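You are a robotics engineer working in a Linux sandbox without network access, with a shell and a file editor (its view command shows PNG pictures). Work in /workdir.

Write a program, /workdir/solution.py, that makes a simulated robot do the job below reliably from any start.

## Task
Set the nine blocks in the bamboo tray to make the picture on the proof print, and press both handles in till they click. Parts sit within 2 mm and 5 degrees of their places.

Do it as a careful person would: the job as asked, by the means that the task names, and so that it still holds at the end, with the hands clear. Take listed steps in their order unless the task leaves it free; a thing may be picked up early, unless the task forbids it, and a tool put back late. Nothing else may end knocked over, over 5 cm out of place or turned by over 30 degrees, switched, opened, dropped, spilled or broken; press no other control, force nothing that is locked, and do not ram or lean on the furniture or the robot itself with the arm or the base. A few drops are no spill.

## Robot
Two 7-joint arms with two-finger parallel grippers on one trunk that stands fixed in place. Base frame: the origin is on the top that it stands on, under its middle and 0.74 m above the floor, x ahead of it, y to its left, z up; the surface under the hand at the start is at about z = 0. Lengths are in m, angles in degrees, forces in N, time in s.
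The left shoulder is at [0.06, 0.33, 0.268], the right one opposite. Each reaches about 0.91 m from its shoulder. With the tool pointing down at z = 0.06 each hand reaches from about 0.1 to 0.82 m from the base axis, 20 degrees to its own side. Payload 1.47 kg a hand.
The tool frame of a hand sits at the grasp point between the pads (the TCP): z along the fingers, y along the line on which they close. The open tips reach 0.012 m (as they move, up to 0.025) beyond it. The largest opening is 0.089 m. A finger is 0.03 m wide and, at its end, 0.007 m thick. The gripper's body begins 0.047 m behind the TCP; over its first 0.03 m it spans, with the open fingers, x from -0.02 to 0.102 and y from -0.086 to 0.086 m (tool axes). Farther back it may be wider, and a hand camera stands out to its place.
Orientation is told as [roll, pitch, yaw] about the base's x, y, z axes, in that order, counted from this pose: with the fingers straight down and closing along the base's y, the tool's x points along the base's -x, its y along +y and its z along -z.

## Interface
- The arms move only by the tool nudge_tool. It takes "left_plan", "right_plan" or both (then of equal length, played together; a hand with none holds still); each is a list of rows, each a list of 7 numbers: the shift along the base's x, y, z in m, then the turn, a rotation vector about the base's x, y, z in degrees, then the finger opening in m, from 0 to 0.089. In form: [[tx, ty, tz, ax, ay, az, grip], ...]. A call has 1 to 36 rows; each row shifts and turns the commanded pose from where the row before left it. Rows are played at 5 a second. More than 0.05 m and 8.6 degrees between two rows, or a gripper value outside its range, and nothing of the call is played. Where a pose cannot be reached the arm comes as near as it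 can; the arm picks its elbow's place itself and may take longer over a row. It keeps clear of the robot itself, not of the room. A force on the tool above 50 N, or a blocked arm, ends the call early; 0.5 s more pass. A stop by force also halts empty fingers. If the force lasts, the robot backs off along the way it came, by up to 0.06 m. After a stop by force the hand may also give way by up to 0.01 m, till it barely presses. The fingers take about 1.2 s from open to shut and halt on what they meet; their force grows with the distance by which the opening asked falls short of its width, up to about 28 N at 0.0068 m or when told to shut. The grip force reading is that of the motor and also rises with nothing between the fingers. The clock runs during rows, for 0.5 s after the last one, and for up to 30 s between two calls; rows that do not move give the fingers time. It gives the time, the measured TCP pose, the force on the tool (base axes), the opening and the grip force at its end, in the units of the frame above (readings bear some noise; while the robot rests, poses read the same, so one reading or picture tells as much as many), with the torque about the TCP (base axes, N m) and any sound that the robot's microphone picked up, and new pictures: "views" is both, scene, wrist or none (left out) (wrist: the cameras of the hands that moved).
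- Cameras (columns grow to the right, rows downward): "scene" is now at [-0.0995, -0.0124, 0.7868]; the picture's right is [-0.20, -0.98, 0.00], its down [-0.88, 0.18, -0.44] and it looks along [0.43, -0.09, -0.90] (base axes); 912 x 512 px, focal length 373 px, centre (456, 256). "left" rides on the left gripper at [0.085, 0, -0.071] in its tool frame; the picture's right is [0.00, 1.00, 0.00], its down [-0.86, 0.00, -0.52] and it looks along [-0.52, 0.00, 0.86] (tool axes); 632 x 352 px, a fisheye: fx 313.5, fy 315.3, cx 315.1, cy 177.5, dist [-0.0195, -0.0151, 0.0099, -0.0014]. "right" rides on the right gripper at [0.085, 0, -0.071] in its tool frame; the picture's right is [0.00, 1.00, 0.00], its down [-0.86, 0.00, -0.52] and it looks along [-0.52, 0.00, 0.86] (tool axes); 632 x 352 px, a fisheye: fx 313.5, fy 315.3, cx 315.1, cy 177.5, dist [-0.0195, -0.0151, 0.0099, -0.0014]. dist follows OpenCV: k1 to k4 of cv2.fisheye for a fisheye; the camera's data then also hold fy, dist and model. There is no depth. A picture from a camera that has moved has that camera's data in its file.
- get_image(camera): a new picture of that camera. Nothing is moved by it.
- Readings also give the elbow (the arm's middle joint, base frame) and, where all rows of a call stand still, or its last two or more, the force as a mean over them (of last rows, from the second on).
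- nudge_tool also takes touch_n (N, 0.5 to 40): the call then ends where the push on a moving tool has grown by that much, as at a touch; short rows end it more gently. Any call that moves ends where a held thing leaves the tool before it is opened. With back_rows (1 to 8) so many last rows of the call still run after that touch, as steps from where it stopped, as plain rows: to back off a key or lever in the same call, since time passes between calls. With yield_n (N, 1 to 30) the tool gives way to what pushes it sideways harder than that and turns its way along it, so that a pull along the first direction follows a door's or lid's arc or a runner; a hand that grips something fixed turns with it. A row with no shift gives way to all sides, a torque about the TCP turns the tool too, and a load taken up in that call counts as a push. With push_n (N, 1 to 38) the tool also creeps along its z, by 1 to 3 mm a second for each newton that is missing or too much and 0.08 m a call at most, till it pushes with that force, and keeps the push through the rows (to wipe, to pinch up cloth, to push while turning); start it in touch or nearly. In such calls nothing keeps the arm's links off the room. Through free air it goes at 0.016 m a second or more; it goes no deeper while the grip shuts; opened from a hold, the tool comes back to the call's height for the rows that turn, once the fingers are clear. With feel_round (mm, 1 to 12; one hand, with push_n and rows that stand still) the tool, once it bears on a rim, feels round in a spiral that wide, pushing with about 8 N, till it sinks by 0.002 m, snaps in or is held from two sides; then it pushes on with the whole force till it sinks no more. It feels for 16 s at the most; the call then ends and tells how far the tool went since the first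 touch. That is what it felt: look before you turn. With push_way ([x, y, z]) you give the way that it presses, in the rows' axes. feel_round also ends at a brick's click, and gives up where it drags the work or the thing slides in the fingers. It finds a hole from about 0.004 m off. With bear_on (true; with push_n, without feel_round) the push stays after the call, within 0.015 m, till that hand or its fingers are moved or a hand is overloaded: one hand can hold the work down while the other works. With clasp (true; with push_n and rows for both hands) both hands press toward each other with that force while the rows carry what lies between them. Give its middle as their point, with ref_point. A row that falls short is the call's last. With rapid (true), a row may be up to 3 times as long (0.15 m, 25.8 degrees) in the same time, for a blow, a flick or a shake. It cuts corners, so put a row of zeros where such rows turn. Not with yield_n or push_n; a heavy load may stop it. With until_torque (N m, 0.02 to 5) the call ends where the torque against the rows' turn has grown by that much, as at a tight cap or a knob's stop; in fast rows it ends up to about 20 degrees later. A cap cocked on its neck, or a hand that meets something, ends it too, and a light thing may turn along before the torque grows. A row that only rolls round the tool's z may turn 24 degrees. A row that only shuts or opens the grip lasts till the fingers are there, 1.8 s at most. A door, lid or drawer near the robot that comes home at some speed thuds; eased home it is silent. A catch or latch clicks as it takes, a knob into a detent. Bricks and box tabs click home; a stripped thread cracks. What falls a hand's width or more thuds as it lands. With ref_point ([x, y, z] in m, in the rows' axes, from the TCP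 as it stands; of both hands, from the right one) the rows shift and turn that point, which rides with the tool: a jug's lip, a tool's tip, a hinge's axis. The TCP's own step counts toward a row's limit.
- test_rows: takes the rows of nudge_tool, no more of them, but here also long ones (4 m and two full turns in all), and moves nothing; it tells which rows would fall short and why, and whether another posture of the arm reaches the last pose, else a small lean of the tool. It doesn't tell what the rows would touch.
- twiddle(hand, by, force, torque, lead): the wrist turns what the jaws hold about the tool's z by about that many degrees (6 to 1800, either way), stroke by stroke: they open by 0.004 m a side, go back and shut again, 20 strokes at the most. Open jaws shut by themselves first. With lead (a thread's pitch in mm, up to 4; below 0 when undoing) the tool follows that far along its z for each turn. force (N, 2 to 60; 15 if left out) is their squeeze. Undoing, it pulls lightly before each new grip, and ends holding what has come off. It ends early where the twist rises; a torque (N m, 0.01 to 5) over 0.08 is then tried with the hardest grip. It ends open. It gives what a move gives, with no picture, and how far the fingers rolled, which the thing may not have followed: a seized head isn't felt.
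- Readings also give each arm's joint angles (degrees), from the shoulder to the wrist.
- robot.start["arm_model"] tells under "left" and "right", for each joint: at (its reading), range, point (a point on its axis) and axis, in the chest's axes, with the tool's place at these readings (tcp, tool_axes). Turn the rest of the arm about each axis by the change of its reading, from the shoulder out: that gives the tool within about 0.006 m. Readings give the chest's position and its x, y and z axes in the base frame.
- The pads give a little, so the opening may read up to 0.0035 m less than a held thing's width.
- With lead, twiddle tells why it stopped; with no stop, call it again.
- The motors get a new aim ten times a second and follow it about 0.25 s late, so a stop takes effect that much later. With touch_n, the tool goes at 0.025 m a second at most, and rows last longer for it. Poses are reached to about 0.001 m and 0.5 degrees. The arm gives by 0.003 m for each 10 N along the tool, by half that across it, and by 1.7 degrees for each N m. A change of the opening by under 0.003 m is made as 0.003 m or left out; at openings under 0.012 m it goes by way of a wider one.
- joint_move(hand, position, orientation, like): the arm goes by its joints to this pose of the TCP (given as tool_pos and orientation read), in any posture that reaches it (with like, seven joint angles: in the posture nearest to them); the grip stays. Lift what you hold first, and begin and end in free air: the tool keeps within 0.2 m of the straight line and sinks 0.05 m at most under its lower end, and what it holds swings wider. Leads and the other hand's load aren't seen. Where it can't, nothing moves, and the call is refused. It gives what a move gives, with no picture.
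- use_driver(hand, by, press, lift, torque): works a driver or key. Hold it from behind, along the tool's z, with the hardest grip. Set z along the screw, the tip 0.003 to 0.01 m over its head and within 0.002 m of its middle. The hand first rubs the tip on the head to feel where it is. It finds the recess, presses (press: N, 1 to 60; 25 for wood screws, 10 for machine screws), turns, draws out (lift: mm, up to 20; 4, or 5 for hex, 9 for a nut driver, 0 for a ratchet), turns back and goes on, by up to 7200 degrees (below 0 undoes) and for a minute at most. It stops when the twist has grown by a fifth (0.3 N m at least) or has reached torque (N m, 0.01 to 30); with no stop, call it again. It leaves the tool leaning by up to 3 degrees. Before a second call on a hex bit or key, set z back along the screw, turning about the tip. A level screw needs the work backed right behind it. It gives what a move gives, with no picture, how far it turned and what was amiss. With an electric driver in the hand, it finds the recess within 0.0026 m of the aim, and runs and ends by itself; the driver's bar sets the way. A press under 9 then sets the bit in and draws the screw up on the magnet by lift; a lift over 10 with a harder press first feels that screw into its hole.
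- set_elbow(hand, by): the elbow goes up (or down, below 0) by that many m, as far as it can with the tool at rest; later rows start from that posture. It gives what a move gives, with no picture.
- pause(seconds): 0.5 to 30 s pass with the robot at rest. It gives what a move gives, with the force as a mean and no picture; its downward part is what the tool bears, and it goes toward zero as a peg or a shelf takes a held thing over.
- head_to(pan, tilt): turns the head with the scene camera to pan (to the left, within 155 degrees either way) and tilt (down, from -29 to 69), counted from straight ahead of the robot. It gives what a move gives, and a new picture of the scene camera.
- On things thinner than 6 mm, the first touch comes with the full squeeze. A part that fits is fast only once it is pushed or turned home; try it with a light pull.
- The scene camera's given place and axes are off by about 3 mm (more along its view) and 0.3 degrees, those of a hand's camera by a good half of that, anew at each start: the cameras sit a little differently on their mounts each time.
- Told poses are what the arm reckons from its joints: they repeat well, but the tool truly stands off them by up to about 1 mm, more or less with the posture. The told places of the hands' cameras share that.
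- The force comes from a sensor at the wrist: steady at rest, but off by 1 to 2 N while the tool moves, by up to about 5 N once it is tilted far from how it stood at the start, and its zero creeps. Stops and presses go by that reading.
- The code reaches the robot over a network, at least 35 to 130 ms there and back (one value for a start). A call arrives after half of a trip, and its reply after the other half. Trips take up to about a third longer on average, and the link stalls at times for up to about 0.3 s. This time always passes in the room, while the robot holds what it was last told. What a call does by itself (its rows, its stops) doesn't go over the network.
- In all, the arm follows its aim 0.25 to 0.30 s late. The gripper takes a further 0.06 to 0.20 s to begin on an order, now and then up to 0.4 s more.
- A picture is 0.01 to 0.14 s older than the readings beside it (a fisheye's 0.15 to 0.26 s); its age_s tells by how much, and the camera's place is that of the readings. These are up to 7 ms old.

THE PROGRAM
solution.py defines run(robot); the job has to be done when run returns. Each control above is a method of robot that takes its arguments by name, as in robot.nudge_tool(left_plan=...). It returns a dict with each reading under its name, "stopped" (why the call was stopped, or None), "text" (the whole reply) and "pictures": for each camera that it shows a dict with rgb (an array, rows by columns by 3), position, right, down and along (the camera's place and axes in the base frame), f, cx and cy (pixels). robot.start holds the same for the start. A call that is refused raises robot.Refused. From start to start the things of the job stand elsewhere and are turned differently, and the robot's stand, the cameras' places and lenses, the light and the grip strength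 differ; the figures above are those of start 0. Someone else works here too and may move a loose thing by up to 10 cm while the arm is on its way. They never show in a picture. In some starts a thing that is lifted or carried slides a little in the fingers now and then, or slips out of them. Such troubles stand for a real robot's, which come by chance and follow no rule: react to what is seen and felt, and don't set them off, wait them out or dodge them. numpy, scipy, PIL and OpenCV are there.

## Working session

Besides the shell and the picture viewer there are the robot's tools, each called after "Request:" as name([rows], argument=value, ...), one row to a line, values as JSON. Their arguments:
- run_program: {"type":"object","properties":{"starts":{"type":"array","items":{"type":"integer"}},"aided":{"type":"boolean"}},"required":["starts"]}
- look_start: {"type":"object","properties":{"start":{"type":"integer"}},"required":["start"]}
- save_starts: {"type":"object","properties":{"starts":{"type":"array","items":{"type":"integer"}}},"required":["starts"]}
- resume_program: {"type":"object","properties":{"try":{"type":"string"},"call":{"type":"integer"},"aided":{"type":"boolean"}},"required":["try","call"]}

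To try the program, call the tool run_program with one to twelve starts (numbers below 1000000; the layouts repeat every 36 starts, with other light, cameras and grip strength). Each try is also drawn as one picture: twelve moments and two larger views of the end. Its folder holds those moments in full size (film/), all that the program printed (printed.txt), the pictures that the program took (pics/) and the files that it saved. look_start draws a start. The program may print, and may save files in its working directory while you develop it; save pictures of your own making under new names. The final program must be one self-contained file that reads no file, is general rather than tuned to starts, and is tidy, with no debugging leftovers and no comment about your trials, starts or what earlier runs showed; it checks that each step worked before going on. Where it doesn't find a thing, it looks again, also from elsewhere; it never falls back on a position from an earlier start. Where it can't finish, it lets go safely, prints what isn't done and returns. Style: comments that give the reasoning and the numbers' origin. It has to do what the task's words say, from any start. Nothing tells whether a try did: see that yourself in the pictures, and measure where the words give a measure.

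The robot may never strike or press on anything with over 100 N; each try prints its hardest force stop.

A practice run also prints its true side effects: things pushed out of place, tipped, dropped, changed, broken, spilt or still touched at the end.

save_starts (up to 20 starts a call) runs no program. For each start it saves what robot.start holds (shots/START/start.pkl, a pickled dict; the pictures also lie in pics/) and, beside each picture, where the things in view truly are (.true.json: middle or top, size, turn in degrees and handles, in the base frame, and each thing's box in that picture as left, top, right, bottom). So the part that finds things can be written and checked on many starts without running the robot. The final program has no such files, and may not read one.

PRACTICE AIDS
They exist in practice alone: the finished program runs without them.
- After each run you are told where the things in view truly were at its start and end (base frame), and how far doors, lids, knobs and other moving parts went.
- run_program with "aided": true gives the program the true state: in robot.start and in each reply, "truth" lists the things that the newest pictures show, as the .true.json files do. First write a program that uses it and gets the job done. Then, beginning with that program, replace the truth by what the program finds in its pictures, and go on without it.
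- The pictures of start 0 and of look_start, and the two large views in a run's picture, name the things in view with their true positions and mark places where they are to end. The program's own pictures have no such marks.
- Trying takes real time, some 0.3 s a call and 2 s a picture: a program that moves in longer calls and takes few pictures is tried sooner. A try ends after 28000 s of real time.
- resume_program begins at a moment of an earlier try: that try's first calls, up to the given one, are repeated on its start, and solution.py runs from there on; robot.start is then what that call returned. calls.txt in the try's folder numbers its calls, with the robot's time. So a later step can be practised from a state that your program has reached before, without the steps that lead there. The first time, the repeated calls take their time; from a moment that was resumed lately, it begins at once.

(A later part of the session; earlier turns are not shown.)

```bash
cd /workdir && cat src/p3_motion.py
```

```text
# ------------------------------------------------------------------------------------------
# Moving the arms
# ------------------------------------------------------------------------------------------
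OPEN = .089
CEILING_OF_PARTS = .068      # a handle that is seated in the tray, the tallest part, ends at 0.064
CRUISE = .085                # the lowest point of hand and load at the ends of a long move
ARM_GAP, FINGER_GAP = .010, .0015      # kept round the ball outlines, and at the tips in a grasp
JOINT_WEIGHTS = np.array([1, 1, .7, .7, .4, .4, .3])     # about how far each joint moves things


def ways(a, b, loaded):
    """The cost of going from each of the postures a to each of b. To bend the wrist the other
    way tips the hand by some 45 degrees, from where a load that slips falls badly."""
    a, b = np.atleast_2d(a, b)
    return cdist(a * JOINT_WEIGHTS, b * JOINT_WEIGHTS) + (350 if loaded else 40) * (a[:, 5:6] * b[:, 5] < 0)


class Trouble(Exception):
    """A step didn't work out; the caller looks again and tries anew."""


class Slip(Exception):
    """The load has left the fingers, so whatever was being done with it is over."""


class Arm(Kinematics):
    def __init__(self, side, start):
        super().__init__(side, start)
        self.side, self.outward = side, np.sign(self.shoulder[1])
        self.opening, self.load = OPEN, None         # the opening asked, and the part held
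        self.read(start)
        self.aim = self.tool
        self.waypoints = self.spread_postures()

    def read(self, reply):
        angles = Rotation.from_euler('xyz', reply[self.side + '_orientation'], degrees=True)
        self.tool = pose(reply[self.side + '_tool_pos'], angles.as_matrix() @ DOWN)
        self.q = np.array(reply[self.side + '_joint angles'])
        self.width = reply[self.side + '_grip_width']
        self.force = np.array(reply[self.side + '_ft_force'])
        if self.load:
            self.load.pose = self.tool @ self.load.in_hand

    def unload(self):
        part, self.load = self.load, None
        part.in_hand, part.blur = None, np.inf
        return part

    def spread_postures(self, count=500):
        """Postures with the hand pointing about down over the work area, to route through."""
        rng, found = np.random.default_rng(0), []
        while len(found) < count:
            place = rng.uniform((.1, -.2, .12), (.5, .55, rng.choice((.16, .42)))) * (1, self.outward, 1)
            q = self.solve(varied(flat(*place, rng.uniform(0, 360)) @ pose(R=DOWN),
                                  np.r_[0, 0, 0, rng.normal(0, .15, 3)]), 12)
            q = q[self.slack(q) > 10]
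            found += list(rng.permutation(q)[:2])
        return np.array(found)

    def hand_balls(self, width=None):
        """Gripper and load in the tool's frame; with a width, the bare gripper at that opening."""
        balls = [BODY_BALLS, finger_balls(self.width if width is None else width)]
        if self.load and width is None:
            balls.append(moved_balls(self.load.in_hand, self.load.outline))
        return np.vstack(balls)

    def solids(self, spare=0.):
        """The whole arm as an obstacle, its links made thicker by spare."""
        hand = self.hand_balls()
        return Solids(moved_boxes(self.tool, finger_boxes(self.width)), np.vstack(
            [self.arm_balls(self.q)[0][0] + (0, 0, 0, spare), moved_balls(self.tool, hand[hand[:, 3] > 0])]))

    def own_gap(self, links, hand):
        """Distance of the wrist and the hand from this arm's own column and upper arm."""
        outer = np.concatenate([links[:, -len(LINK_BALLS[-1]):], hand[:, hand[0, :, 3] > 0]], 1)
        upper = links[:, :len(LINK_BALLS[0]) + len(LINK_BALLS[1])]
        between = np.linalg.norm(outer[:, :, None, :3] - upper[:, None, :, :3], axis=-1)
        return np.minimum((between - outer[:, :, None, 3] - upper[:, None, :, 3]).min((1, 2)),
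                          Solids(balls=self.column_balls()).gap(np.concatenate([outer, hand], 1)))

    def links_gap(self, links, hand, solids):
        """How far the links keep from the solids, from the arm itself and over all the parts."""
        return np.min([solids.gap(links), self.own_gap(links, hand),
                       (links[..., 2] - links[..., 3]).min(1) - CEILING_OF_PARTS], 0)

    def strain(self, q):
        """A cost for postures that joint_move tends to refuse or to alter: the elbow folded up,
        or stuck out to either side."""
        elbow = self.links(q)[2][:, :3, 3] - self.shoulder
        return 6 * np.maximum(q[:, 3] - 150, 0) + 1500 * np.maximum(np.abs(elbow[:, 1]) - .18, 0)

    def postures(self, T, solids, hand):
        """The postures that reach T with the links clear, and how awkward each one is."""
        q = self.solve(T, 4)
        q = q[self.slack(q) > 5]
        if not len(q):
            return q, np.zeros(0)
        gap = self.links_gap(self.arm_balls(q)[0], np.broadcast_to(moved_balls(T, hand), (len(q), *hand.shape)), solids)
        # The controller shifts the elbow a little during rows: so room to spare counts, and
        # so does distance from the joint limits, a stretched elbow and a straight wrist.
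        room = np.min([self.slack(q), q[:, 3] - 20, np.abs(q[:, 5]) - 10], 0)
        cost = 3 * np.maximum(25 - room, 0) + 2000 * np.maximum(.05 - gap, 0) + self.strain(q)
        return q[gap > ARM_GAP], cost[gap > ARM_GAP]

    def approach(self, poses, solids, hand):
        """Like postures, for the first pose, if the arm can go on from it to the others."""
        q, cost = self.postures(poses[-1], solids, hand)
        for T in poses[-2::-1]:
            if not len(q):
                break
            before, own = self.postures(T, solids, hand)
            jump = cdist(before, q, 'chebyshev')
            onward = np.where(jump < 25, cost, np.inf).min(1, initial=np.inf)
            q, cost = before[onward < np.inf], np.maximum(own, onward)[onward < np.inf]
        return q, cost

    def effort(self, q, cost):
        """The cost of the best of some postures, with the way there."""
        return np.min(cost + ways(self.q, q, self.load), initial=np.inf)

    def route(self, goals, cost, solids):
        """Postures from here to the best goal, joined by clear straight lines in joint space.
        Lines are checked only once they lie on the shortest route."""
        hand = self.hand_balls()

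        def spare(q):
            links, tool = self.arm_balls(q)
            balls = moved_balls(tool, hand)
            lowest = (balls[..., 2] - balls[..., 3]).min(1)
            gap = np.minimum(self.links_gap(links, balls, solids), solids.gap(balls))
            return np.minimum(gap - ARM_GAP, lowest - CEILING_OF_PARTS), lowest

        best = np.argsort(cost + ways(self.q, goals, self.load)[0])
        best = best[np.unique(np.round(goals[best] / 25), axis=0, return_index=True)[1]]
        nodes = np.vstack([self.q, goals[best], self.waypoints])
        room, lowest = spare(nodes)
        ends = np.arange(1, 1 + len(best))
        # Each stop costs a little, and with a load a high one costs more: what slips falls less far.
        toll = 10 + self.strain(nodes) / 2 + (600 * np.maximum(lowest - .12, 0) if self.load else 0)
        length = ways(nodes, nodes, self.load) + toll[:, None]
        length[:, 1 + len(best):][:, room[1 + len(best):] < 0] = np.inf
        clear = set()
        for _ in range(150):
            far, before = dijkstra(length, indices=0, return_predecessors=True)
            path = [ends[np.argmin(far[ends] + cost[best])]]
            if far[path[0]] == np.inf:
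                break
            while path[0]:
                path.insert(0, before[path[0]])
            for a, b in zip(path, path[1:]):
                if (a, b) not in clear:
                    steps = int(np.abs((nodes[b] - nodes[a]) * JOINT_WEIGHTS).sum() / 2.5) + 2
                    room_on_line, height = spare(np.linspace(nodes[a], nodes[b], steps))
                    too_high = self.load and height.max() > max(lowest[a], lowest[b]) + .06
                    # An end that is already tight may be left, or reached, by a line no tighter.
                    if too_high or room_on_line.min() < min(0, room[a], room[b]) - .001:
                        length[a, b] = np.inf
                        break
                    clear.add((a, b))
            else:
                return nodes[path]
        raise Trouble(f'no clear way for the {self.side} arm')


class Mover:
    """The robot's calls, with the readings kept."""

    def __init__(self, robot):
        self.robot = robot
        self.arms = self.left, self.right = Arm('left', robot.start), Arm('right', robot.start)
        self.clicks, self.time = 0, 0.

    def other(self, arm):
        return self.right if arm is self.left else self.left

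    def call(self, control, **arguments):
        try:
            reply = getattr(self.robot, control)(**arguments)
        except self.robot.Refused as refusal:
            raise Trouble(f'{control} was refused: {refusal}')
        for arm in self.arms:
            arm.read(reply)
            # Rows count from the commanded pose; after a stop that is no longer where they led.
            off, turned = apart(arm.aim, arm.tool)
            if reply['stopped'] or off > .003 or turned > 2:
                arm.aim = arm.tool
        self.time = reply['time']
        self.clicks += len(re.findall('heard:.*(snap|click)', reply['text']))
        for arm in self.arms:
            if arm.load and (arm.width < arm.load.width - .005 or 'held thing left' in str(reply['stopped'])):
                part = arm.unload()
                part.missing = True
                raise Slip(f'the {part.name} slipped out of the fingers')
        return reply

    def swing(self, arm, route):
        """Follow a route. joint_move picks its own way, so it is given short pieces, and none
        that tips a load by the 30 degrees that it refuses. A refused piece is played as rows."""
        for a, b in zip(route, route[1:]):
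            pointing = arm.links(np.linspace(a, b, 21))[-1][:, :3, 2]
            tipping = 20 * np.degrees(np.linalg.norm(np.diff(pointing, axis=0), axis=1).max()) if arm.load else 0
            stops = np.linspace(a, b, int(max(np.abs((b - a) * JOINT_WEIGHTS).max() / 35, tipping / 26)) + 2)
            for since, q in zip(stops, stops[1:]):
                path = arm.links(np.linspace(since, q, 31)[1:])[-1]
                angles = Rotation.from_matrix(path[-1, :3, :3] @ DOWN).as_euler('xyz', degrees=True)
                try:
                    reply = self.call('joint_move', hand=arm.side, position=path[-1, :3, 3].tolist(),
                                      orientation=angles.tolist(), like=q.tolist())
                except Trouble:
                    reply = self.play(arm, path)
                off, turned = apart(arm.tool, path[-1])
                if reply['stopped'] or off > .005 or turned > 3:
                    raise Trouble(f'the {arm.side} arm stopped on its way: {reply["stopped"]}')
                arm.aim = path[-1]
                if np.abs(arm.q - q).max() > 30:
                    raise Trouble(f'the {arm.side} arm came out in another posture')

    def play(self, arm, poses, **options):
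        """One row to each of the poses. Rows are played to 0.1 mm, so they are rounded here,
        and each makes up for the rounding of the one before."""
        rows = []
        for T in poses:
            d = difference(arm.aim, T)
            shift, spin = np.round(d[:3], 4), np.round(np.degrees(d[3:]), 1)
            arm.aim = varied(arm.aim, np.r_[shift, np.radians(spin)])
            rows.append([*shift.tolist(), *spin.tolist(), arm.opening])
        return self.call('nudge_tool', **{arm.side + '_plan': rows}, **options)

    def line(self, arm, T, step=.02, opening=None, **options):
        """Move the tool straight to T, in rows of about that step."""
        arm.opening = arm.opening if opening is None else opening
        way, turned = apart(arm.aim, T)
        shares = np.linspace(0, 1, min(int(max(way / step, turned / 6)), 35) + 2)[1:]
        return self.play(arm, [varied(arm.aim, s * difference(arm.aim, T)) for s in shares], **options)

    def grip(self, arm, opening):
        return self.line(arm, arm.aim, opening=opening)

    def steer(self, arm, T, step=.02, **options):
        """Like line, but make up for how far the tool stands off its aim, some 0.5 mm. That
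        stays the same for as long as the joints keep turning the same way."""
        return self.line(arm, varied(T, difference(arm.tool, arm.aim)), step, **options)
```

```bash
cd /workdir && cat src/p1_geometry.py
```

```text
import collections
import contextlib
import copy
import functools
import itertools
import re

import cv2
import numpy as np
from scipy.sparse.csgraph import dijkstra
from scipy.spatial.distance import cdist
from scipy.spatial.transform import Rotation

# ------------------------------------------------------------------------------------------
# The parts, in m, as measured in rectified close-up pictures
# ------------------------------------------------------------------------------------------
BLOCK = np.array([.023, .023, .006])     # half sizes; a block's frame is at its middle, with the
#                                          picture on +z, its right along +x and its top along +y
FACE = .0228                             # half width of that picture
TRAY = np.array([.124, .098, .008])      # half sizes; the tray's frame is on its top face
POCKET, PITCH, POCKET_DEPTH = .0236, .060, .004          # half width: 0.6 mm of play a side
HOLE_X, HOLE_Y, HOLE_R = .108, .040, .00425
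BOARD = np.array([.350, .125, .0055])    # half sizes; the board's frame is on top of the holder,
HOLDER = np.array([.0445, .054, .005])   # a plate with four holes near the board's +x end
HOLDER_AT, HOLDER_HOLE_X = .290, .028
BOARD_TOP = 2 * BOARD[2]
HOLDER_TOP, TRAY_TOP = BOARD_TOP + 2 * HOLDER[2], BOARD_TOP + 2 * TRAY[2]
# The print is a square card that leans back; its frame is at the middle of its picture.
TILE, CARD, CARD_ABOVE, PRINT_HEIGHT, PRINT_SLOPE = .082, .150, .011, .124, 60
# A handle's frame is at its middle, y along the bar, z up when it stands.
BAR_AT, BAR, BAR_ROUND = np.array([0, 0, .0155]), np.array([.007, .052, .0065]), .002
POST_Z, POST = -.0025, np.array([.0068, .0068, .0115])
PEG_R, PEG_LENGTH, HANDLE_FOOT = .004, .008, -.022
LOOSE_DEPTH = .007                       # how far the pegs go in before the catch resists

X, Y, Z = np.eye(3)
DOWN = np.diag([-1., 1., -1.])           # the tool's axes at orientation [0, 0, 0]


# ------------------------------------------------------------------------------------------
# Poses (4 x 4 matrices) and solids
# ------------------------------------------------------------------------------------------
def pose(p=(0, 0, 0), R=np.eye(3)):
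    T = np.eye(4)
    T[:3, :3], T[:3, 3] = R, p
    return T


def turn(axis, degrees):
    """A pose that only turns about an axis through the origin."""
    return pose(R=Rotation.from_rotvec(np.radians(degrees) * np.asarray(axis, float)).as_matrix())


def flat(x, y, z, yaw):
    return pose((x, y, z)) @ turn(Z, yaw)


def levelled(T, z):
    return flat(*T[:2, 3], z, np.degrees(np.arctan2(T[1, 0], T[0, 0])))


def squared(R):
    """The nearest pose that is made of quarter turns."""
    return pose(R=max(Rotation.create_group('O').as_matrix(), key=lambda Q: (Q * R).sum()))


def inv(T):
    return pose(-T[:3, 3] @ T[:3, :3], T[:3, :3].T)


def apply(T, points):
    """Points (n, 3) under one pose, or under each of a stack of poses."""
    return np.asarray(points) @ np.swapaxes(T[..., :3, :3], -1, -2) + (
        T[:3, 3] if T.ndim == 2 else T[..., None, :3, 3])


def shifted(T, by):
    return pose(by) @ T


def varied(T, x):
    """T shifted by x[:3] and turned about its own origin by the rotation vector x[3:] (rad)."""
    return pose(T[:3, 3] + x[:3], Rotation.from_rotvec(x[3:]).as_matrix() @ T[:3, :3])


def difference(A, B):
    """The x for which varied(A, x) is B."""
    return np.r_[B[:3, 3] - A[:3, 3], Rotation.from_matrix(B[:3, :3] @ A[:3, :3].T).as_rotvec()]


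def apart(A, B):
    """Distance (m) and angle (degrees) between two poses."""
    d = difference(A, B)
    return np.linalg.norm(d[:3]), np.degrees(np.linalg.norm(d[3:]))


def tilt(axis):
    """Degrees between a unit vector and straight up."""
    return np.degrees(np.arccos(np.clip(axis[2], -1, 1)))


def unit(v):
    return v / np.maximum(np.linalg.norm(v, axis=-1, keepdims=True), 1e-12)


def lattice(*axes):
    return np.array(list(itertools.product(*axes)), float)


def ball_row(a, b, radius, n):
    return np.c_[np.linspace(a, b, n), np.full(n, radius)]


def dots(points):
    """Points as balls (x, y, z, radius) of no size."""
    return np.c_[points, np.zeros(len(points))]


def moved_balls(T, balls):
    centres = apply(T, balls[:, :3])
    return np.concatenate([centres, np.broadcast_to(balls[:, 3:], centres.shape[:-1] + (1,))], -1)


def moved_boxes(T, boxes):
    return [(T @ at, half) for at, half in boxes]


class Solids:
    """Boxes (pose, half sizes) and balls that stand in the way of a hand, or of a view."""

    def __init__(self, boxes=(), balls=()):
        self.boxes, self.balls = list(boxes), np.reshape(balls, (-1, 4))
        poses = np.reshape([inv(T) for T, _ in self.boxes], (-1, 4, 4))
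        self.into = poses[:, :3].transpose(2, 1, 0).reshape(4, 3 * len(poses))
        self.half = np.reshape([half for _, half in self.boxes], (-1, 3)).T

    def __add__(self, other):
        return Solids(self.boxes + other.boxes, np.vstack([self.balls, other.balls]))

    def local(self, points):
        """The points in the frame of each box, as (points, 3, boxes)."""
        return (points @ self.into[:3] + self.into[3]).reshape(len(points), *self.half.shape)

    def gap(self, balls):
        """The least distance to any solid, for each set (..., n, 4) of balls."""
        every = balls.reshape(-1, 4)
        d = np.abs(self.local(every[:, :3])) - self.half
        to_boxes = np.sqrt((np.maximum(d, 0) ** 2).sum(1)) + np.minimum(d.max(1), 0)
        to_balls = cdist(every[:, :3], self.balls[:, :3]) - self.balls[:, 3]
        least = np.minimum(to_boxes.min(1, initial=1), to_balls.min(1, initial=1))
        return (least - every[:, 3]).reshape(balls.shape[:-1]).min(-1)

    def headroom(self, points):
        """How far each set (..., n, 3) of points could sink before it meets a level box."""
        local = self.local(points.reshape(-1, 3))
        over = (np.abs(local[:, :2]) < self.half[:2]).all(1)
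        return np.where(over, local[:, 2] - self.half[2], 1).reshape(*points.shape[:-2], -1).min(-1)

    def hide(self, eye, points):
        """For each point: does the line from the eye to it pass through a solid?"""
        start = self.local(eye[None])
        way = self.local(points) - start + 1e-12
        a, b = (-self.half - start) / way, (self.half - start) / way
        enters, leaves = np.minimum(a, b).max(1), np.maximum(a, b).min(1)
        to = self.balls[:, :3] - eye
        along = unit(points - eye) @ to.T
        near = np.clip(along, 0, np.linalg.norm(points - eye, axis=1, keepdims=True))
        return (((enters < leaves) & (enters < 1) & (leaves > 0)).any(1)
                | ((to ** 2).sum(1) - 2 * near * along + near ** 2 < self.balls[:, 3] ** 2).any(1))


# ------------------------------------------------------------------------------------------
# The robot's shape and kinematics
# ------------------------------------------------------------------------------------------
# Link offsets: robot.start["arm_model"] wound back to all joints at zero, where the axes
# are z, y, z, y, z, y, z. The left arm counts its z joints the other way round.
UPPER, FORE, WRIST = np.array([[.0525, 0, .293], [-.0775, 0, .3425], [-.076, 0, .2468]])
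FLIP = np.diag([-1., -1., 1.])
CAMERA_AT = np.array([.085, 0, -.071])                   # in the tool's frame
CAMERA_AXES = np.array([[0, 1, 0], [-.8564, 0, -.5163], [-.5163, 0, .8564]]).T

# Outlines as balls (x, y, z, radius), laid over side views of the robot. These are links 2 to 6
# of the right arm, each in its own frame; the left arm is its mirror image.
LINK_BALLS = [
    np.vstack([ball_row((0, .07, 0), (0, .07, .11), .049, 3), [[0, .03, 0, .05], [0, .02, .115, .05]]]),
    np.vstack([ball_row((0, 0, .16), (.015, 0, .225), .048, 2), [[.0525, .005, .293, .054]]]),
    np.vstack([ball_row((0, -.075, 0), (-.0775, -.075, .085), .049, 3),
               ball_row((-.0775, -.025, .085), (-.0775, 0, .145), .048, 2)]),
    np.vstack([ball_row((0, 0, -.15), (0, -.015, -.11), .043, 2),
               ball_row((0, -.05, -.07), (0, -.058, 0), .037, 3)]),
    np.vstack([ball_row((-.076, 0, .075), (-.076, 0, -.015), .043, 4),
               [[-.035, 0, .01, .045], [0, 0, 0, .038]]])]
BODY_BALLS = np.vstack([ball_row((0, -.032, -.068), (0, .032, -.068), .027, 4),
                        ball_row((0, -.022, -.100), (0, .022, -.100), .035, 3),
                        ball_row((0, -.014, -.135), (0, .014, -.135), .040, 2),
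                        ball_row((-.043, 0, -.092), (-.043, 0, -.110), .019, 2),
                        ball_row((.048, 0, -.113), (.072, 0, -.098), .012, 3),
                        [[.093, 0, -.081, .021]]])
# The mast between the arms: a foot, a bracket that juts forward and a pole that leans back.
MAST = Solids([(pose((-.016, 0, .096)), np.array([.094, .026, .014]))],
              np.vstack([ball_row((0, 0, 0), (0, 0, .035), .053, 3),
                         ball_row((0, 0, .1), (-.16, 0, .72), .024, 26),
                         ball_row((-.15, 0, .72), (-.12, 0, .85), .085, 3)]))


def tip_reach(width):
    """How far the finger tips stand beyond the TCP (touched down on the table at each opening)."""
    return float(np.interp(width, [0, .014, .030, .046, .058, .070, .089],
                           [.0250, .0252, .0250, .0235, .0215, .0188, .0123]))


def finger_boxes(width):
    """The fingers in the tool's frame: a thin end, and a thicker part 8 mm farther back."""
    tip = tip_reach(width)
    return [box for s in (-1, 1) for box in (
        (pose((0, s * (width / 2 + .0035), tip - .020)), np.array([.015, .0035, .020])),
        (pose((0, s * (width / 2 + .0060), tip - .026)), np.array([.015, .0060, .018])))]


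def finger_balls(width):
    """Points on the fingers' edges, and balls on their linkages, in the tool's frame."""
    tip, inner = tip_reach(width), width / 2
    across = np.linspace(-.015, .015, 7)
    points = np.vstack([lattice(across[1:-1], (inner, inner + .007), [tip]),
                        lattice(across[::6], (inner, inner + .007), [tip - .002]),
                        lattice(across[::2], (inner, inner + .012), tip - np.array([.009, .02, .035]))])
    knuckle = (0, np.interp(width, [.014, .059, .089], [.046, .064, .074]),
               np.interp(width, [.014, .059, .089], [-.046, -.056, -.067]))
    one = np.vstack([dots(points), ball_row((0, inner + .009, tip - .05), knuckle, .014, 3)])
    return np.vstack([one, one * [1, -1, 1, 1]])


def axis_turns(axis, angles):
    """A stack of rotation matrices about the y (1) or z (2) axis."""
    i, j = (2, 0) if axis == 1 else (0, 1)
    R = np.zeros((len(angles), 3, 3))
    R[:, axis, axis] = 1
    R[:, i, i] = R[:, j, j] = np.cos(angles)
    R[:, j, i] = np.sin(angles)
    R[:, i, j] = -R[:, j, i]
    return R


def stacked(p, R):
    T = np.tile(np.eye(4), (len(R), 1, 1))
    T[:, :3, :3], T[:, :3, 3] = R, p
    return T


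class Kinematics:
    """One arm. Joint angles are in degrees, as the robot reads them."""

    def __init__(self, side, start):
        model = start['arm_model'][side]
        self.shoulder = np.add(start['chest position'], model['point'][0])
        self.signs = np.where(np.arange(7) % 2 == 0, np.sign(model['axis'][0][2]), 1.)
        self.low, self.high = np.array(model['range']).T
        self.link_balls = [balls * [1, self.signs[0], 1, 1] for balls in LINK_BALLS]

    def links(self, q):
        """Poses of links 2 to 6 and of the tool, for postures (n, 7)."""
        a = np.radians(np.atleast_2d(q) * self.signs).T
        R = list(itertools.accumulate((axis_turns(2 - j % 2, a[j]) for j in range(7)), np.matmul))
        elbow = self.shoulder + R[2] @ UPPER
        wrist = elbow + R[3] @ FORE
        return [stacked(p, r) for p, r in (
            (self.shoulder, R[1]), (self.shoulder, R[2]), (elbow, R[3]), (wrist, R[4]),
            (wrist, R[5]), (wrist + R[5] @ WRIST, R[6] @ FLIP))]

    def solve(self, T, step=3.):
        """All postures (n, 7) that reach T, for the last joint in steps. That joint fixes the
        wrist point, its distance the elbow angle, and the right angle between the fifth and
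        the sixth axis the elbow's swivel (two ways); the shoulder can follow in two ways."""
        a7 = np.radians(np.arange(self.low[6] + 1, self.high[6], step))
        R6 = T[:3, :3] @ FLIP @ axis_turns(2, -a7)
        reach = T[:3, 3] - R6 @ WRIST - self.shoulder
        upper, fore = np.linalg.norm(UPPER), np.linalg.norm(FORE)
        bend = ((reach ** 2).sum(1) - upper ** 2 - fore ** 2) / (2 * upper * fore)
        a4 = (np.arccos(np.clip(bend, -1, 1)) + np.arctan2(UPPER[0], UPPER[2])
              - np.arctan2(FORE[0], FORE[2]))
        R4 = axis_turns(1, a4)
        local = UPPER + R4 @ FORE
        lean = np.arctan2(local[:, 0], local[:, 2])[:, None]
        n, sixth = unit(reach), R6[:, :, 1]
        c = (n * sixth).sum(1)
        e = unit(sixth - c[:, None] * n)
        k = -c / np.sqrt(1 - c ** 2 + 1e-12) / np.tan(a4 - lean[:, 0])
        possible = (np.abs(bend) < 1) & (np.abs(k) < 1)
        found = []
        for swivel in (-1, 1):
            m = k[:, None] * e + swivel * np.sqrt(np.clip(1 - k ** 2, 0, 1))[:, None] * np.cross(n, e)
            R3 = np.stack([np.sin(lean) * n + np.cos(lean) * m, np.cross(n, m),
                           np.cos(lean) * n - np.sin(lean) * m], -1)
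            R = np.swapaxes(R3 @ R4, 1, 2) @ R6
            a5, a6 = np.arctan2(-R[:, 0, 1], R[:, 1, 1]), np.arctan2(-R[:, 2, 0], R[:, 2, 2])
            for s in (-1, 1):
                a = np.c_[np.arctan2(s * R3[:, 1, 2], s * R3[:, 0, 2]),
                          s * np.arccos(np.clip(R3[:, 2, 2], -1, 1)),
                          np.arctan2(s * R3[:, 2, 1], -s * R3[:, 2, 0]), a4, a5, a6, a7]
                found.append(np.degrees(a[possible]) * self.signs)
        q = np.vstack(found)
        return q[self.slack(q) > 0]

    def slack(self, q):
        """Degrees to the nearest joint limit."""
        return np.minimum(q - self.low, self.high - q).min(-1)

    def arm_balls(self, q):
        """The moving links as balls (postures, balls, 4), and the tool's poses."""
        *links, tool = self.links(q)
        return np.concatenate([moved_balls(*pair) for pair in zip(links, self.link_balls)], 1), tool

    def column_balls(self):
        """The column that carries the shoulder, all as wide as its flange, and the plugs at its back."""
        foot = self.shoulder * [1, 1, 0]
        return np.vstack([ball_row(foot, foot + .17 * Z, .064, 7), ball_row(foot + .2 * Z, self.shoulder, .049, 3),
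                          ball_row(foot + [-.05, 0, .02], foot + [-.08, 0, .02], .032, 2)])
```

```bash
cd /workdir && cat src/p4_scene.py
```

```text
# ------------------------------------------------------------------------------------------
# Keeping track of what lies where
# ------------------------------------------------------------------------------------------
MOUNT = pose(CAMERA_AT, CAMERA_AXES)
TABLE = Solids([(pose((0, 0, -.5)), np.array([2, 2, .5]))])
# The floors of pockets and holes, the ribs between the pockets, and the rims.
TRAY_SUPPORTS = [(pose((x, y, top - .005)), np.array([dx, dy, .005])) for x, y, top, dx, dy in (
    (0, 0, -POCKET_DEPTH, .09, .09), (0, 0, -LOOSE_DEPTH, .12, .09), *(box for s in (-1, 1) for box in (
        (s * PITCH / 2, 0, 0, .0045, .09), (0, s * PITCH / 2, 0, .09, .0045), (0, s * .091, 0, .12, .0055),
        (s * .0925, 0, 0, .007, .09), (s * HOLE_X, 0, 0, .013, .028))))]
PARKED = np.array([.27, .36, .40])       # of the left hand: high, and over its own side
# Patches of the table that together take in all that the hands can reach, from right to left.
PATCHES = [(.30, -.33), (.45, -.45), (.08, -.17), (.33, -.05), (.30, .22), (.08, .15), (.42, .36)]
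MORE_PATCHES = [(.15, -.52), (.52, -.20), (.15, 0), (.50, .10), (.15, .45), (-.05, -.17), (-.05, .17)]


class Scene(Mover):
    def __init__(self, robot):
        super().__init__(robot)
        self.print, self.tray, self.board = Print(), make_tray(), make_board()
        self.tiles, self.handles, self.back = {}, [Handle(1), Handle(2)], Back()
        self.table = lattice((0, .5), (-.52, .52))       # what the hands start over is surely free
        self.walls, self.setbacks, self.chance = Solids(), [], np.random.default_rng(0)
        pictures = robot.start['pictures']
        self.gains = {arm: white_balance(pictures[arm.side]['rgb']) for arm in self.arms}
        self.offsets = {arm: mount_error(View(pictures[arm.side]), arm.tool) for arm in self.arms}
        self.views = {}
        for arm in self.arms:
            self.take_in(arm, pictures[arm.side])

    @property
    def blocks(self):
        return [self.tiles[place] for place in sorted(self.tiles)]

    @property
    def things(self):
        return [self.print, self.tray, self.board, *self.blocks, *self.handles, self.back]

    # -- what is in the way ---------------------------------------------------------------
    def parts(self, *but):
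        return sum((thing.solids() for thing in self.things if thing.pose is not None and thing not in but), Solids())

    def screens(self, but=None):
        """What may hide a thing. The tray is taken smaller, so that it doesn't hide what touches
        it; what hides the tray from within is its own cargo."""
        return sum((thing.solids(-.004 * (thing is self.tray)) for thing in self.things if not thing.missing
                    and thing not in (but, self.board) and (thing.seat is None or but is not self.tray)), Solids())

    def supports(self, but=None):
        """What things rest on, drawn in by the error of its place, and clear of the pegs' holes."""
        boxes = []
        if not self.board.missing:
            holder, board = self.board.solids().boxes
            boxes += [(holder[0], HOLDER - (.003, .026, 0)), (holder[0] @ pose(-PEG_LENGTH * Z), HOLDER),
                      (board[0], BOARD - (.003, .003, 0))]
        if not self.tray.missing:
            boxes += moved_boxes(self.tray.pose, TRAY_SUPPORTS)
            boxes += [(block.pose, BLOCK - (.003, .003, 0)) for block in self.blocks
                      if block.seat is not None and block is not but]
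        return TABLE + Solids(boxes)

    def room(self, arm, other_parked=False):
        """All that stands higher than the parts, the other arm included. The robot keeps some
        35 mm between its arms of its own accord, so a planned way has to as well."""
        other = self.other(arm)
        room = TABLE + self.walls + MAST + Solids(balls=other.column_balls())
        if self.print.pose is not None:
            room += self.print.solids(.005)
        if other_parked and not self.parked(other):
            return room + Solids(balls=[*PARKED * (1, other.outward, 1) + .14 * Z, .13])
        return room + other.solids(.035 - ARM_GAP) + (other.load.solids() if other.load else Solids())

    def own_screens(self, arm, T):
        """The parts of the robot that can block a camera's sight, with its tool at T."""
        linkage = finger_balls(arm.width)
        return MAST + Solids(moved_boxes(T, [(at, half + .002) for at, half in finger_boxes(arm.width)]), np.vstack(
            [moved_balls(T, linkage[linkage[:, 3] > 0]), self.left.column_balls(), self.right.column_balls()]))

    # -- pictures -------------------------------------------------------------------------
    def snap(self, arm):
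        """A picture from where the hand is. It is up to 0.26 s old, hence the pause."""
        self.call('pause', seconds=.5)
        return self.take_in(arm, self.robot.get_image(camera=arm.side)['pictures'][arm.side])

    def take_in(self, arm, picture):
        view = self.views[arm] = View(picture, self.gains[arm], self.offsets[arm], self.own_screens(arm, arm.tool)
                                      + self.other(arm).solids() + Solids(balls=arm.arm_balls(arm.q)[0][0]))
        self.study(view)
        if view.eye[2] > .25:
            self.note_walls(view)
        return view

    def study(self, view):
        """Check all that should be in the picture, and search it for all that is missing."""
        top = functools.cache(lambda: TopView(view, .022, self.print.solids() if not self.print.missing else Solids()))
        for thing in (self.print, self.tray, self.board):
            if not self.follow(thing, view):
                self.choose(thing, view, thing.guesses(view, top()), .008)
        if self.board.missing:       # the parts' distance is told by what they lie on
            return
        lost = [block for block in self.blocks if not self.follow(block, view)]
        patches = painted_patches(view, top(), self.back, self.supports()) if lost else []
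        for block, guesses in block_guesses(view, patches, lost).items():
            self.choose(block, view, guesses, .005)
        wanted = any(block.missing for block in lost) or self.back.in_hand is not None
        if not (wanted and self.follow(self.back, view)):
            self.back.pose, self.back.missing = None, True
            self.choose(self.back, view, self.back.guesses(view, patches) if wanted else [], .005)
        for handle in [handle for handle in self.handles if not self.follow(handle, view)]:
            self.choose(handle, view, handle.guesses(view, top()), .005)

    def follow(self, thing, view):
        """Fit a thing anew where it was; False if it has to be searched for."""
        if thing.seat is not None:
            thing.pose = self.tray.pose @ thing.seat
        if thing.seat is not None or thing.in_hand is not None:
            return True
        if thing.pose is None:
            return False
        if view.pixel(thing.pose[:3, 3]) > FAR or not view.frames(apply(thing.pose, thing.outline[:, :3])).any():
            return not thing.missing
        T, quality, shown = thing.check(thing.pose, view, self.screens(thing), self.supports(), .004)
        if quality > thing.sure:
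            self.accept(thing, T, view)
        elif thing in (self.print, self.board):      # they are kept clear of till they show elsewhere
            return shown < .4
        elif shown > .4 if thing is self.tray else shown > .8 and view.blur(T[:3, 3]) < SHARP:
            thing.missing = True
        return not thing.missing

    def choose(self, thing, view, guesses, reach):
        """Take the best of the guesses, if it is good and no part like it is known to be there."""
        rivals = self.blocks if thing is self.back else self.handles if thing in self.handles else []
        taken = view.project(np.reshape([apply(other.pose, other.heart) for other in rivals
                                         if other is not thing and not other.missing], (-1, 3)))

        def free(point):
            return (np.linalg.norm(taken - view.project(point), axis=1) * view.pixel(point) > .01).all()

        found = [thing.check(T, view, self.screens(thing), self.supports(), reach) for T in guesses]
        found = [(quality, T) for T, quality, shown in found if quality > thing.sure + .05 and shown > .25
                 and (view.pixel(T[:3, 3]) < FAR or thing is self.print) and free(apply(T, thing.heart))]
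        if found:
            self.accept(thing, max(found, key=lambda entry: entry[0])[1], view)

    def accept(self, thing, T, view):
        """Take the pose over, unless it only repeats one from a much nearer view."""
        if thing is self.tray:
            # It looks the same both ways round: keep to one, at first the one that has the
            # picture's top away from the robot.
            upward = X if thing.pose is None else thing.pose[:3, 1]
            T = T if T[:3, 1] @ upward >= 0 else T @ turn(Z, 180)
        if thing is self.board:
            T = levelled(T, HOLDER_TOP)
        blur = view.pixel(T[:3, 3]) if thing in (self.print, self.tray, self.board) else view.blur(T[:3, 3])
        if blur < max(1.3 * thing.blur, .0009) or apart(T, thing.pose)[0] > 7 * blur:
            thing.pose, thing.blur = T, blur
        thing.missing, thing.seen_in = False, view

    def cut_tiles(self, view):
        """Learn each block's looks from its tile, where that is seen whole."""
        T, quality, _ = self.print.check(self.print.pose, view, Solids(), None, .004)
        for row, column in set(itertools.product(range(3), repeat=2)) - set(self.tiles):
            points = apply(T, face_points(48, TILE / 2) + ((column - 1) * TILE, (1 - row) * TILE, 0))
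            if quality > self.print.sure and view.sees(points.reshape(-1, 3)).all():
                self.tiles[row, column] = Block(row, column, view.sample(points))

    def note_walls(self, view):
        """Walls stand at the table's edges. So the arms keep over what has been seen to be
        table, within its nearest straight bounds to the right, ahead and to the left, and 5 cm
        short of those, since joint_move may stray from a planned way."""
        top = TopView(view, 0, self.screens())
        wood = (np.linalg.norm(chroma(blurred(top.rgb, 1)) - WOOD, axis=-1) < .08) & (top.seen > 0)
        wood = cv2.erode(np.uint8(wood), np.ones((5, 5)), borderValue=0) > 0
        self.table = cv2.convexHull(np.float32(np.vstack([self.table, top.points[wood][:, :2]])))[:, 0]
        self.walls = Solids()
        for side in (-90, 0, 90):
            ways = [flat(.25, .3 * np.sign(side), 0, side + angle) for angle in range(-15, 16)]
            extents = [((self.table - way[:2, 3]) @ way[:2, 0]).max() for way in ways]
            self.walls += Solids([(ways[np.argmin(extents)] @ pose((min(extents) + .45) * X), np.array([.5, 2, 2]))])

    # -- getting about --------------------------------------------------------------------
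    def shun(self, arm, T):
        """A cost for poses like those at which something went wrong before."""
        gaps = np.reshape([apart(T, where) for which, where in self.setbacks if which is arm], (-1, 2))
        return 400 * np.exp(-((gaps / (.03, 14)) ** 2).sum(1)).sum()

    def lowest(self, arm, T=None):
        balls = moved_balls(arm.tool if T is None else T, arm.hand_balls())
        return (balls[:, 2] - balls[:, 3]).min()

    def rise(self, arm):
        """Draw the hand back, the way that its fingers point, till it is clear of the other
        hand and over all the parts."""
        other = self.other(arm)
        beside = other.solids() + (other.load.solids() if other.load else Solids())
        if beside.gap(moved_balls(arm.tool, arm.hand_balls())) < ARM_GAP:
            self.line(arm, arm.aim @ pose(-.07 * Z), .01, touch_n=15)
        back = -arm.aim[:3, 2] if tilt(-arm.aim[:3, 2]) < 40 else Z
        if self.lowest(arm) < CRUISE - .005:
            self.line(arm, shifted(arm.aim, back * (CRUISE - self.lowest(arm)) / back[2]), .012)

    def go(self, arm, *poses, onward=lambda q: 0):
        """Bring the tool to the first pose, in a posture from which it can go on to the others.
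        onward gives what postures will cost after that."""
        self.rise(arm)
        try:
            for tries_left in (2, 1, 0):
                room = self.room(arm)
                q, cost = arm.approach(poses, room, arm.hand_balls())
                if not len(q):
                    raise Trouble(f'the {arm.side} arm has no posture for it')
                route = arm.route(q, cost + onward(q) + self.chance.uniform(0, 150 * (2 - tries_left), len(q)), room)
                if len(route) == 2 and np.abs(route[1] - route[0]).max() < 15:
                    self.line(arm, poses[0])
                    break
                try:
                    self.swing(arm, route)
                    break
                except Trouble:
                    if not tries_left:
                        raise
            if apart(arm.tool, poses[0])[0] > .005:
                raise Trouble(f'the {arm.side} arm fell short')
        except Trouble:
            self.setbacks.append((arm, poses[0]))
            raise

    def parked(self, arm):
        return np.linalg.norm(arm.tool[:3, 3] - PARKED * (1, arm.outward, 1)) < .02

    def park(self, arm):
        place = PARKED * (1, arm.outward, 1)
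        if not self.parked(arm):
            self.rise(arm)
            room, hand = self.room(arm), arm.hand_balls()
            self.go(arm, min((flat(*place, yaw) @ pose(R=DOWN) for yaw in range(0, 360, 45)),
                             key=lambda T: arm.effort(*arm.postures(T, room, hand)) + self.shun(arm, T)))

    def using(self, arm, point):
        """The cost of working there with this arm: the other one has to be parked, and a reach
        far across to its side is cramped."""
        return 80 * (not self.parked(self.other(arm))) + 800 * max(-arm.outward * point[1] - .05, 0)

    def aim_camera(self, points, distance, ways):
        """Bring a free hand to where its camera sees the points from one of the ways, and return
        its arm; None if there is no such place."""
        middle, options = points.mean(0), []
        for arm in [arm for arm in self.arms if not arm.load]:
            other = self.other(arm)
            room, hand = self.room(arm, not other.load), arm.hand_balls()
            screens = self.print.solids(-.005) if not self.print.missing else Solids()
            screens += other.solids() if other.load else Solids()
            for way, roll in itertools.product(ways, range(0, 360, 45)):
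                right = unit(np.cross(Y, way))
                # Aimed 8 degrees low, as the fingers fill the picture's lower part.
                camera = pose(middle + distance * way, np.c_[right, np.cross(right, way), -way])
                camera = camera @ turn(Z, roll) @ turn(X, -8)
                T = camera @ inv(MOUNT)
                if tilt(-T[:3, 2]) < 65 and room.gap(moved_balls(T, hand)) > .02 and self.lowest(arm, T) > CRUISE:
                    seen = self.views[arm].changed(pose=camera, blocked=self.own_screens(arm, T)).sees(points, screens)
                    options.append((arm.effort(*arm.postures(T, room, hand)) + 1200 * (1 - seen.mean())
                                    + self.shun(arm, T) + self.using(arm, middle), arm, T))
        for cost, arm, T in sorted(options, key=lambda option: option[0])[:12:4]:
            if cost < np.inf:
                try:
                    if not self.other(arm).load:
                        self.park(self.other(arm))
                    self.go(arm, T)
                except Trouble:
                    continue
                return arm
        return None

    def look_at(self, points, distance, ways=None):
        """Straight from above the lamps glare off the blocks, so a view leans by 22 degrees."""
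        ways = ways or [apply(turn(Z, angle + self.chance.uniform(0, 60)) @ turn(Y, 22), Z) for angle in range(0, 360, 60)]
        arm = self.aim_camera(points, distance, ways)
        return arm and self.snap(arm)

    def look_over(self, x, y, distance=.33):
        return self.look_at(lattice(*[(-.07, 0, .07)] * 2, [.02]) + (x, y, 0), distance)

    def read_print(self):
        """Find the print and learn its tiles. The hands first go up to where they pass over it."""
        for arm in self.arms:
            self.line(arm, shifted(arm.tool, (.38 - arm.tool[2, 3]) * Z), .04)
        for angle, arm in itertools.product((0, 40, -80), self.arms):
            if self.print.missing:
                self.line(arm, pose(arm.aim[:3, 3], turn(Z, angle)[:3, :3] @ arm.aim[:3, :3]))
                self.snap(arm)
        for lean in (0, 15, -15, 0):
            if self.print.pose is not None and len(self.tiles) < 9:
                points = [((column - 1 + dx) * TILE, (1 - row + dy) * TILE, .002) for dx, dy in lattice(*[(-.6, .6)] * 2)
                          for row, column in set(itertools.product(range(3), repeat=2)) - set(self.tiles)]
                view = self.look_at(apply(self.print.pose, points), .34, [(self.print.pose @ turn(Y, lean))[:3, 2]])
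                if view:
                    self.cut_tiles(view)
        if len(self.tiles) < 9:
            raise Trouble('the proof print could not be read')

    def survey(self):
        for x, y in PATCHES:
            self.look_over(x, y)

    def find(self, thing):
        """Look where it was, from far enough to take in 10 cm all round; then everywhere."""
        places = PATCHES + MORE_PATCHES
        if thing.pose is not None:
            last = thing.pose[:2, 3]
            places = [last, last] + sorted(places, key=lambda place: np.linalg.norm(place - last))
        for place in places:
            # A block may be the one that lies face down, which is found in the search for it.
            if thing.missing and thing is not self.back and (self.back.missing or thing not in self.blocks):
                self.look_over(*place, .3)
        return not thing.missing
```

```bash
cd /workdir && head -40 runs/027_start33/log.txt | cut -c1-260; sed -n 20,34p runs/027_start33/calls.txt | cut -c1-300; ls runs/027_start33 | head -20; ls runs/027_start33/film
```

```text
   0.0 view 0 call 0 left eye [0.353 0.49  0.4  ] 5.0s
   0.0 view 1 call 0 right eye [0.305 0.042 0.387] 8.6s found print(0.5966 -0.0421 0.1241 y-89.7 t60.0) found board(0.2733 -0.2929 0.0210 y-93.1 t0.0)
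  22.3 view 2 call 7 right eye [ 0.302 -0.043  0.293] 2.5s
  32.1 view 3 call 11 right eye [ 0.273 -0.215  0.219] 8.6s found tray(0.2708 0.0047 0.0271 y-101.6 t0.2)err -0.2 -0.3 0.1 yaw 0.4 tilt 0
  45.4 view 4 call 14 right eye [ 0.239 -0.224  0.324] 5.6s found blue(0.4627 -0.2530 0.0063 y-82.6 t0.7)err -2.3 -0.0 0.3 yaw 0.4 tilt 0 found handle 1(0.2622 -0.3906 0.0067 y95.6 t90.0)err -0.8 -0.6 -0.3 yaw 24.6 tilt 90 found handle 2(0.1682 -0.2378 0.0180 
  45.4   POSTURE 15 right from [49.4, -3.2, 28.9, 143.8, 147.9, -74.2, -37.5] like [ 51.  -1. -20. 134. 134. -62. -26.] got [24.8, -1.5, 5.3, 133.8, 134.6, -61.7, -26.6] 7.9s
  54.4 view 5 call 17 right eye [ 0.348 -0.381  0.323] 0.9s
  67.3 view 6 call 22 right eye [ 0.01  -0.07   0.324] 1.5s found green(0.2570 -0.1990 0.0171 y175.9 t0.3)err -2.0 0.0 0.1 yaw -0.1 tilt 0 found teal(0.1174 -0.0948 0.0069 y-90.1 t1.9)err -1.6 -0.8 0.9 yaw 0.9 tilt 0
  74.4 view 7 call 26 right eye [ 0.411 -0.143  0.323] 2.8s found red(0.4935 0.1793 0.0059 y156.8 t0.3)err -2.5 -0.7 -0.1 yaw -0.2 tilt 0
  83.5   CALL 28 joint_move [] stopped (right hand): the arm was blocked (forearm on something outside); the commanded pose is now the measur [0.2702, 0.36, 0.3996] [0.2809, -0.3225, 0.3999]
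  83.5   TROUBLE the right arm stopped on its way: stopped (right hand): the arm was blocked (forearm on something outside); the commanded pose is now the measured one
  85.8   CALL 29 joint_move [] stopped (right hand): the arm was blocked (upper arm on something outside); the commanded pose is now the meas [0.2703, 0.36, 0.3995] [0.2576, -0.3162, 0.4103]
  85.8   TROUBLE the right arm stopped on its way: stopped (right hand): the arm was blocked (upper arm on something outside); the commanded pose is now the measured one
  87.0   CALL 30 joint_move [] stopped (right hand): the arm was blocked (upper arm on something outside); the commanded pose is now the meas [0.27, 0.3603, 0.3995] [0.2529, -0.3205, 0.4133]
  87.0   TROUBLE the right arm stopped on its way: stopped (right hand): the arm was blocked (upper arm on something outside); the commanded pose is now the measured one
  89.3   CALL 31 joint_move [] stopped (right hand): the arm was blocked (upper arm on something outside); the commanded pose is now the meas [0.2701, 0.36, 0.3997] [0.2502, -0.311, 0.4145]
  89.3   TROUBLE the right arm stopped on its way: stopped (right hand): the arm was blocked (upper arm on something outside); the commanded pose is now the measured one
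 100.2 view 8 call 38 left eye [0.422 0.206 0.325] 2.9s found white(0.1947 0.2184 0.0172 y0.0 t1.0)err -1.3 -0.6 0.2 yaw 0.0 tilt 0 found orange(0.3448 0.3313 0.0171 y46.3 t0.5)err -1.2 -1.7 0.1 yaw -0.7 tilt 0 found purple(0.3731 0.2314 0.0235 y67.3 t16.4)err
 107.5 view 9 call 41 left eye [0.146 0.045 0.325] 2.0s
 112.9 view 10 call 44 left eye [0.376 0.243 0.325] 1.8s found yellow(0.4929 0.2636 0.0061 y20.8 t0.6)err -2.1 -1.4 0.1 yaw -0.2 tilt 0 LOST purple found back(0.3744 0.2313 0.0186 y67.0 t3.6)err -0.6 -0.7 1.6 yaw 0.0 tilt 0
 112.9 == PICK back
 125.0 view 11 call 50 left eye [0.332 0.156 0.178] 1.1s LOST back
 125.0   TROUBLE the block that lies face down is nowhere to be seen
 129.5 view 12 call 53 left eye [0.321 0.132 0.297] 0.5s found purple(0.3747 0.2316 0.0196 y65.4 t6.3)err -0.3 -0.4 2.6 yaw -1.6 tilt 0 MOVED 9 pink(0.2969 0.2350 0.0096 y141.7 t12.2)err -1.1 5.0 -7.4 yaw -0.3 tilt 0
 129.5 == PICK blue
 141.3 view 13 call 60 right eye [ 0.454 -0.174  0.177] 0.5s
 145.3 view 14 call 63 right eye [ 0.454 -0.168  0.127] 0.7s LOST blue
 150.9 view 15 call 67 right eye [ 0.421 -0.15   0.297] 1.0s found blue(0.4333 -0.3096 0.0068 y-82.7 t1.3)err 0.3 0.4 0.8 yaw 0.3 tilt 0
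 162.4 view 16 call 73 right eye [ 0.352 -0.317  0.177] 0.1s
 165.5 view 17 call 76 right eye [ 0.35  -0.32   0.128] 0.1s
 165.5   close_on right blue (0.4333 -0.3102 0.0059 y-82.5 t0.2) err 0.3 -0.2 -0.1 yaw 0.5 tilt 0 cost 0 yaw 180 lean 0 at [0.    0.    0.022] open 0.060
 179.9   CALL 83 joint_move [] stopped (right hand): the held thing left the tool; the commanded pose is now the measured one [0.2702, 0.3606, 0.4001] [0.4159, -0.085, 0.104]
 179.9   TROUBLE the block in row 1, column 1 slipped out of the fingers
 183.7 view 18 call 87 right eye [ 0.518 -0.041  0.295] 1.1s found blue(0.4364 -0.0912 0.0128 y132.5 t12.8)err -0.6 -0.2 0.8 yaw 1.5 tilt 11
 183.7 == PICK green
 192.1 view 19 call 92 right eye [ 0.177 -0.192  0.174] 0.5s
 195.3 view 20 call 95 right eye [ 0.174 -0.192  0.138] 0.4s
 195.3   close_on right green (0.2582 -0.1992 0.0171 y175.7 t0.4) err -0.8 -0.2 0.1 yaw -0.3 tilt 0 cost 0 yaw -90 lean 0 at [0.    0.    0.022] open 0.060
 209.3 view 21 call 105 right eye [ 0.265 -0.02   0.182] 0.3s
 209.3   in hand change [-0.6  0.5  0.1 -0.1 -0.7  0.1] err -0.2 -0.4 -0.2 yaw 0.3 tilt 0 tray (0.2707 0.0052 0.0263 y-101.7 t0.2)
20 66.1 s joint_move
21 67.3 s pause
22 67.4 s get_image
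23 71.4 s joint_move
24 73.3 s joint_move
25 74.4 s pause
26 74.5 s get_image
27 79.5 s joint_move
28 83.5 s joint_move
29 85.8 s joint_move
30 87.0 s joint_move
31 89.3 s joint_move
32 91.2 s joint_move
33 92.8 s joint_move
34 94.8 s joint_move
calls.txt
film
film.png
jm.pkl
log.txt
pics
printed.txt
solution.py
v000.pkl
v001.pkl
v002.pkl
v003.pkl
v004.pkl
v005.pkl
v006.pkl
v007.pkl
v008.pkl
v009.pkl
v010.pkl
v011.pkl
00_0s.png
01_61s.png
02_113s.png
03_164s.png
04_228s.png
05_354s.png
06_495s.png
07_755s.png
08_884s.png
09_1033s.png
10_1280s.png
11_1464s.png
```

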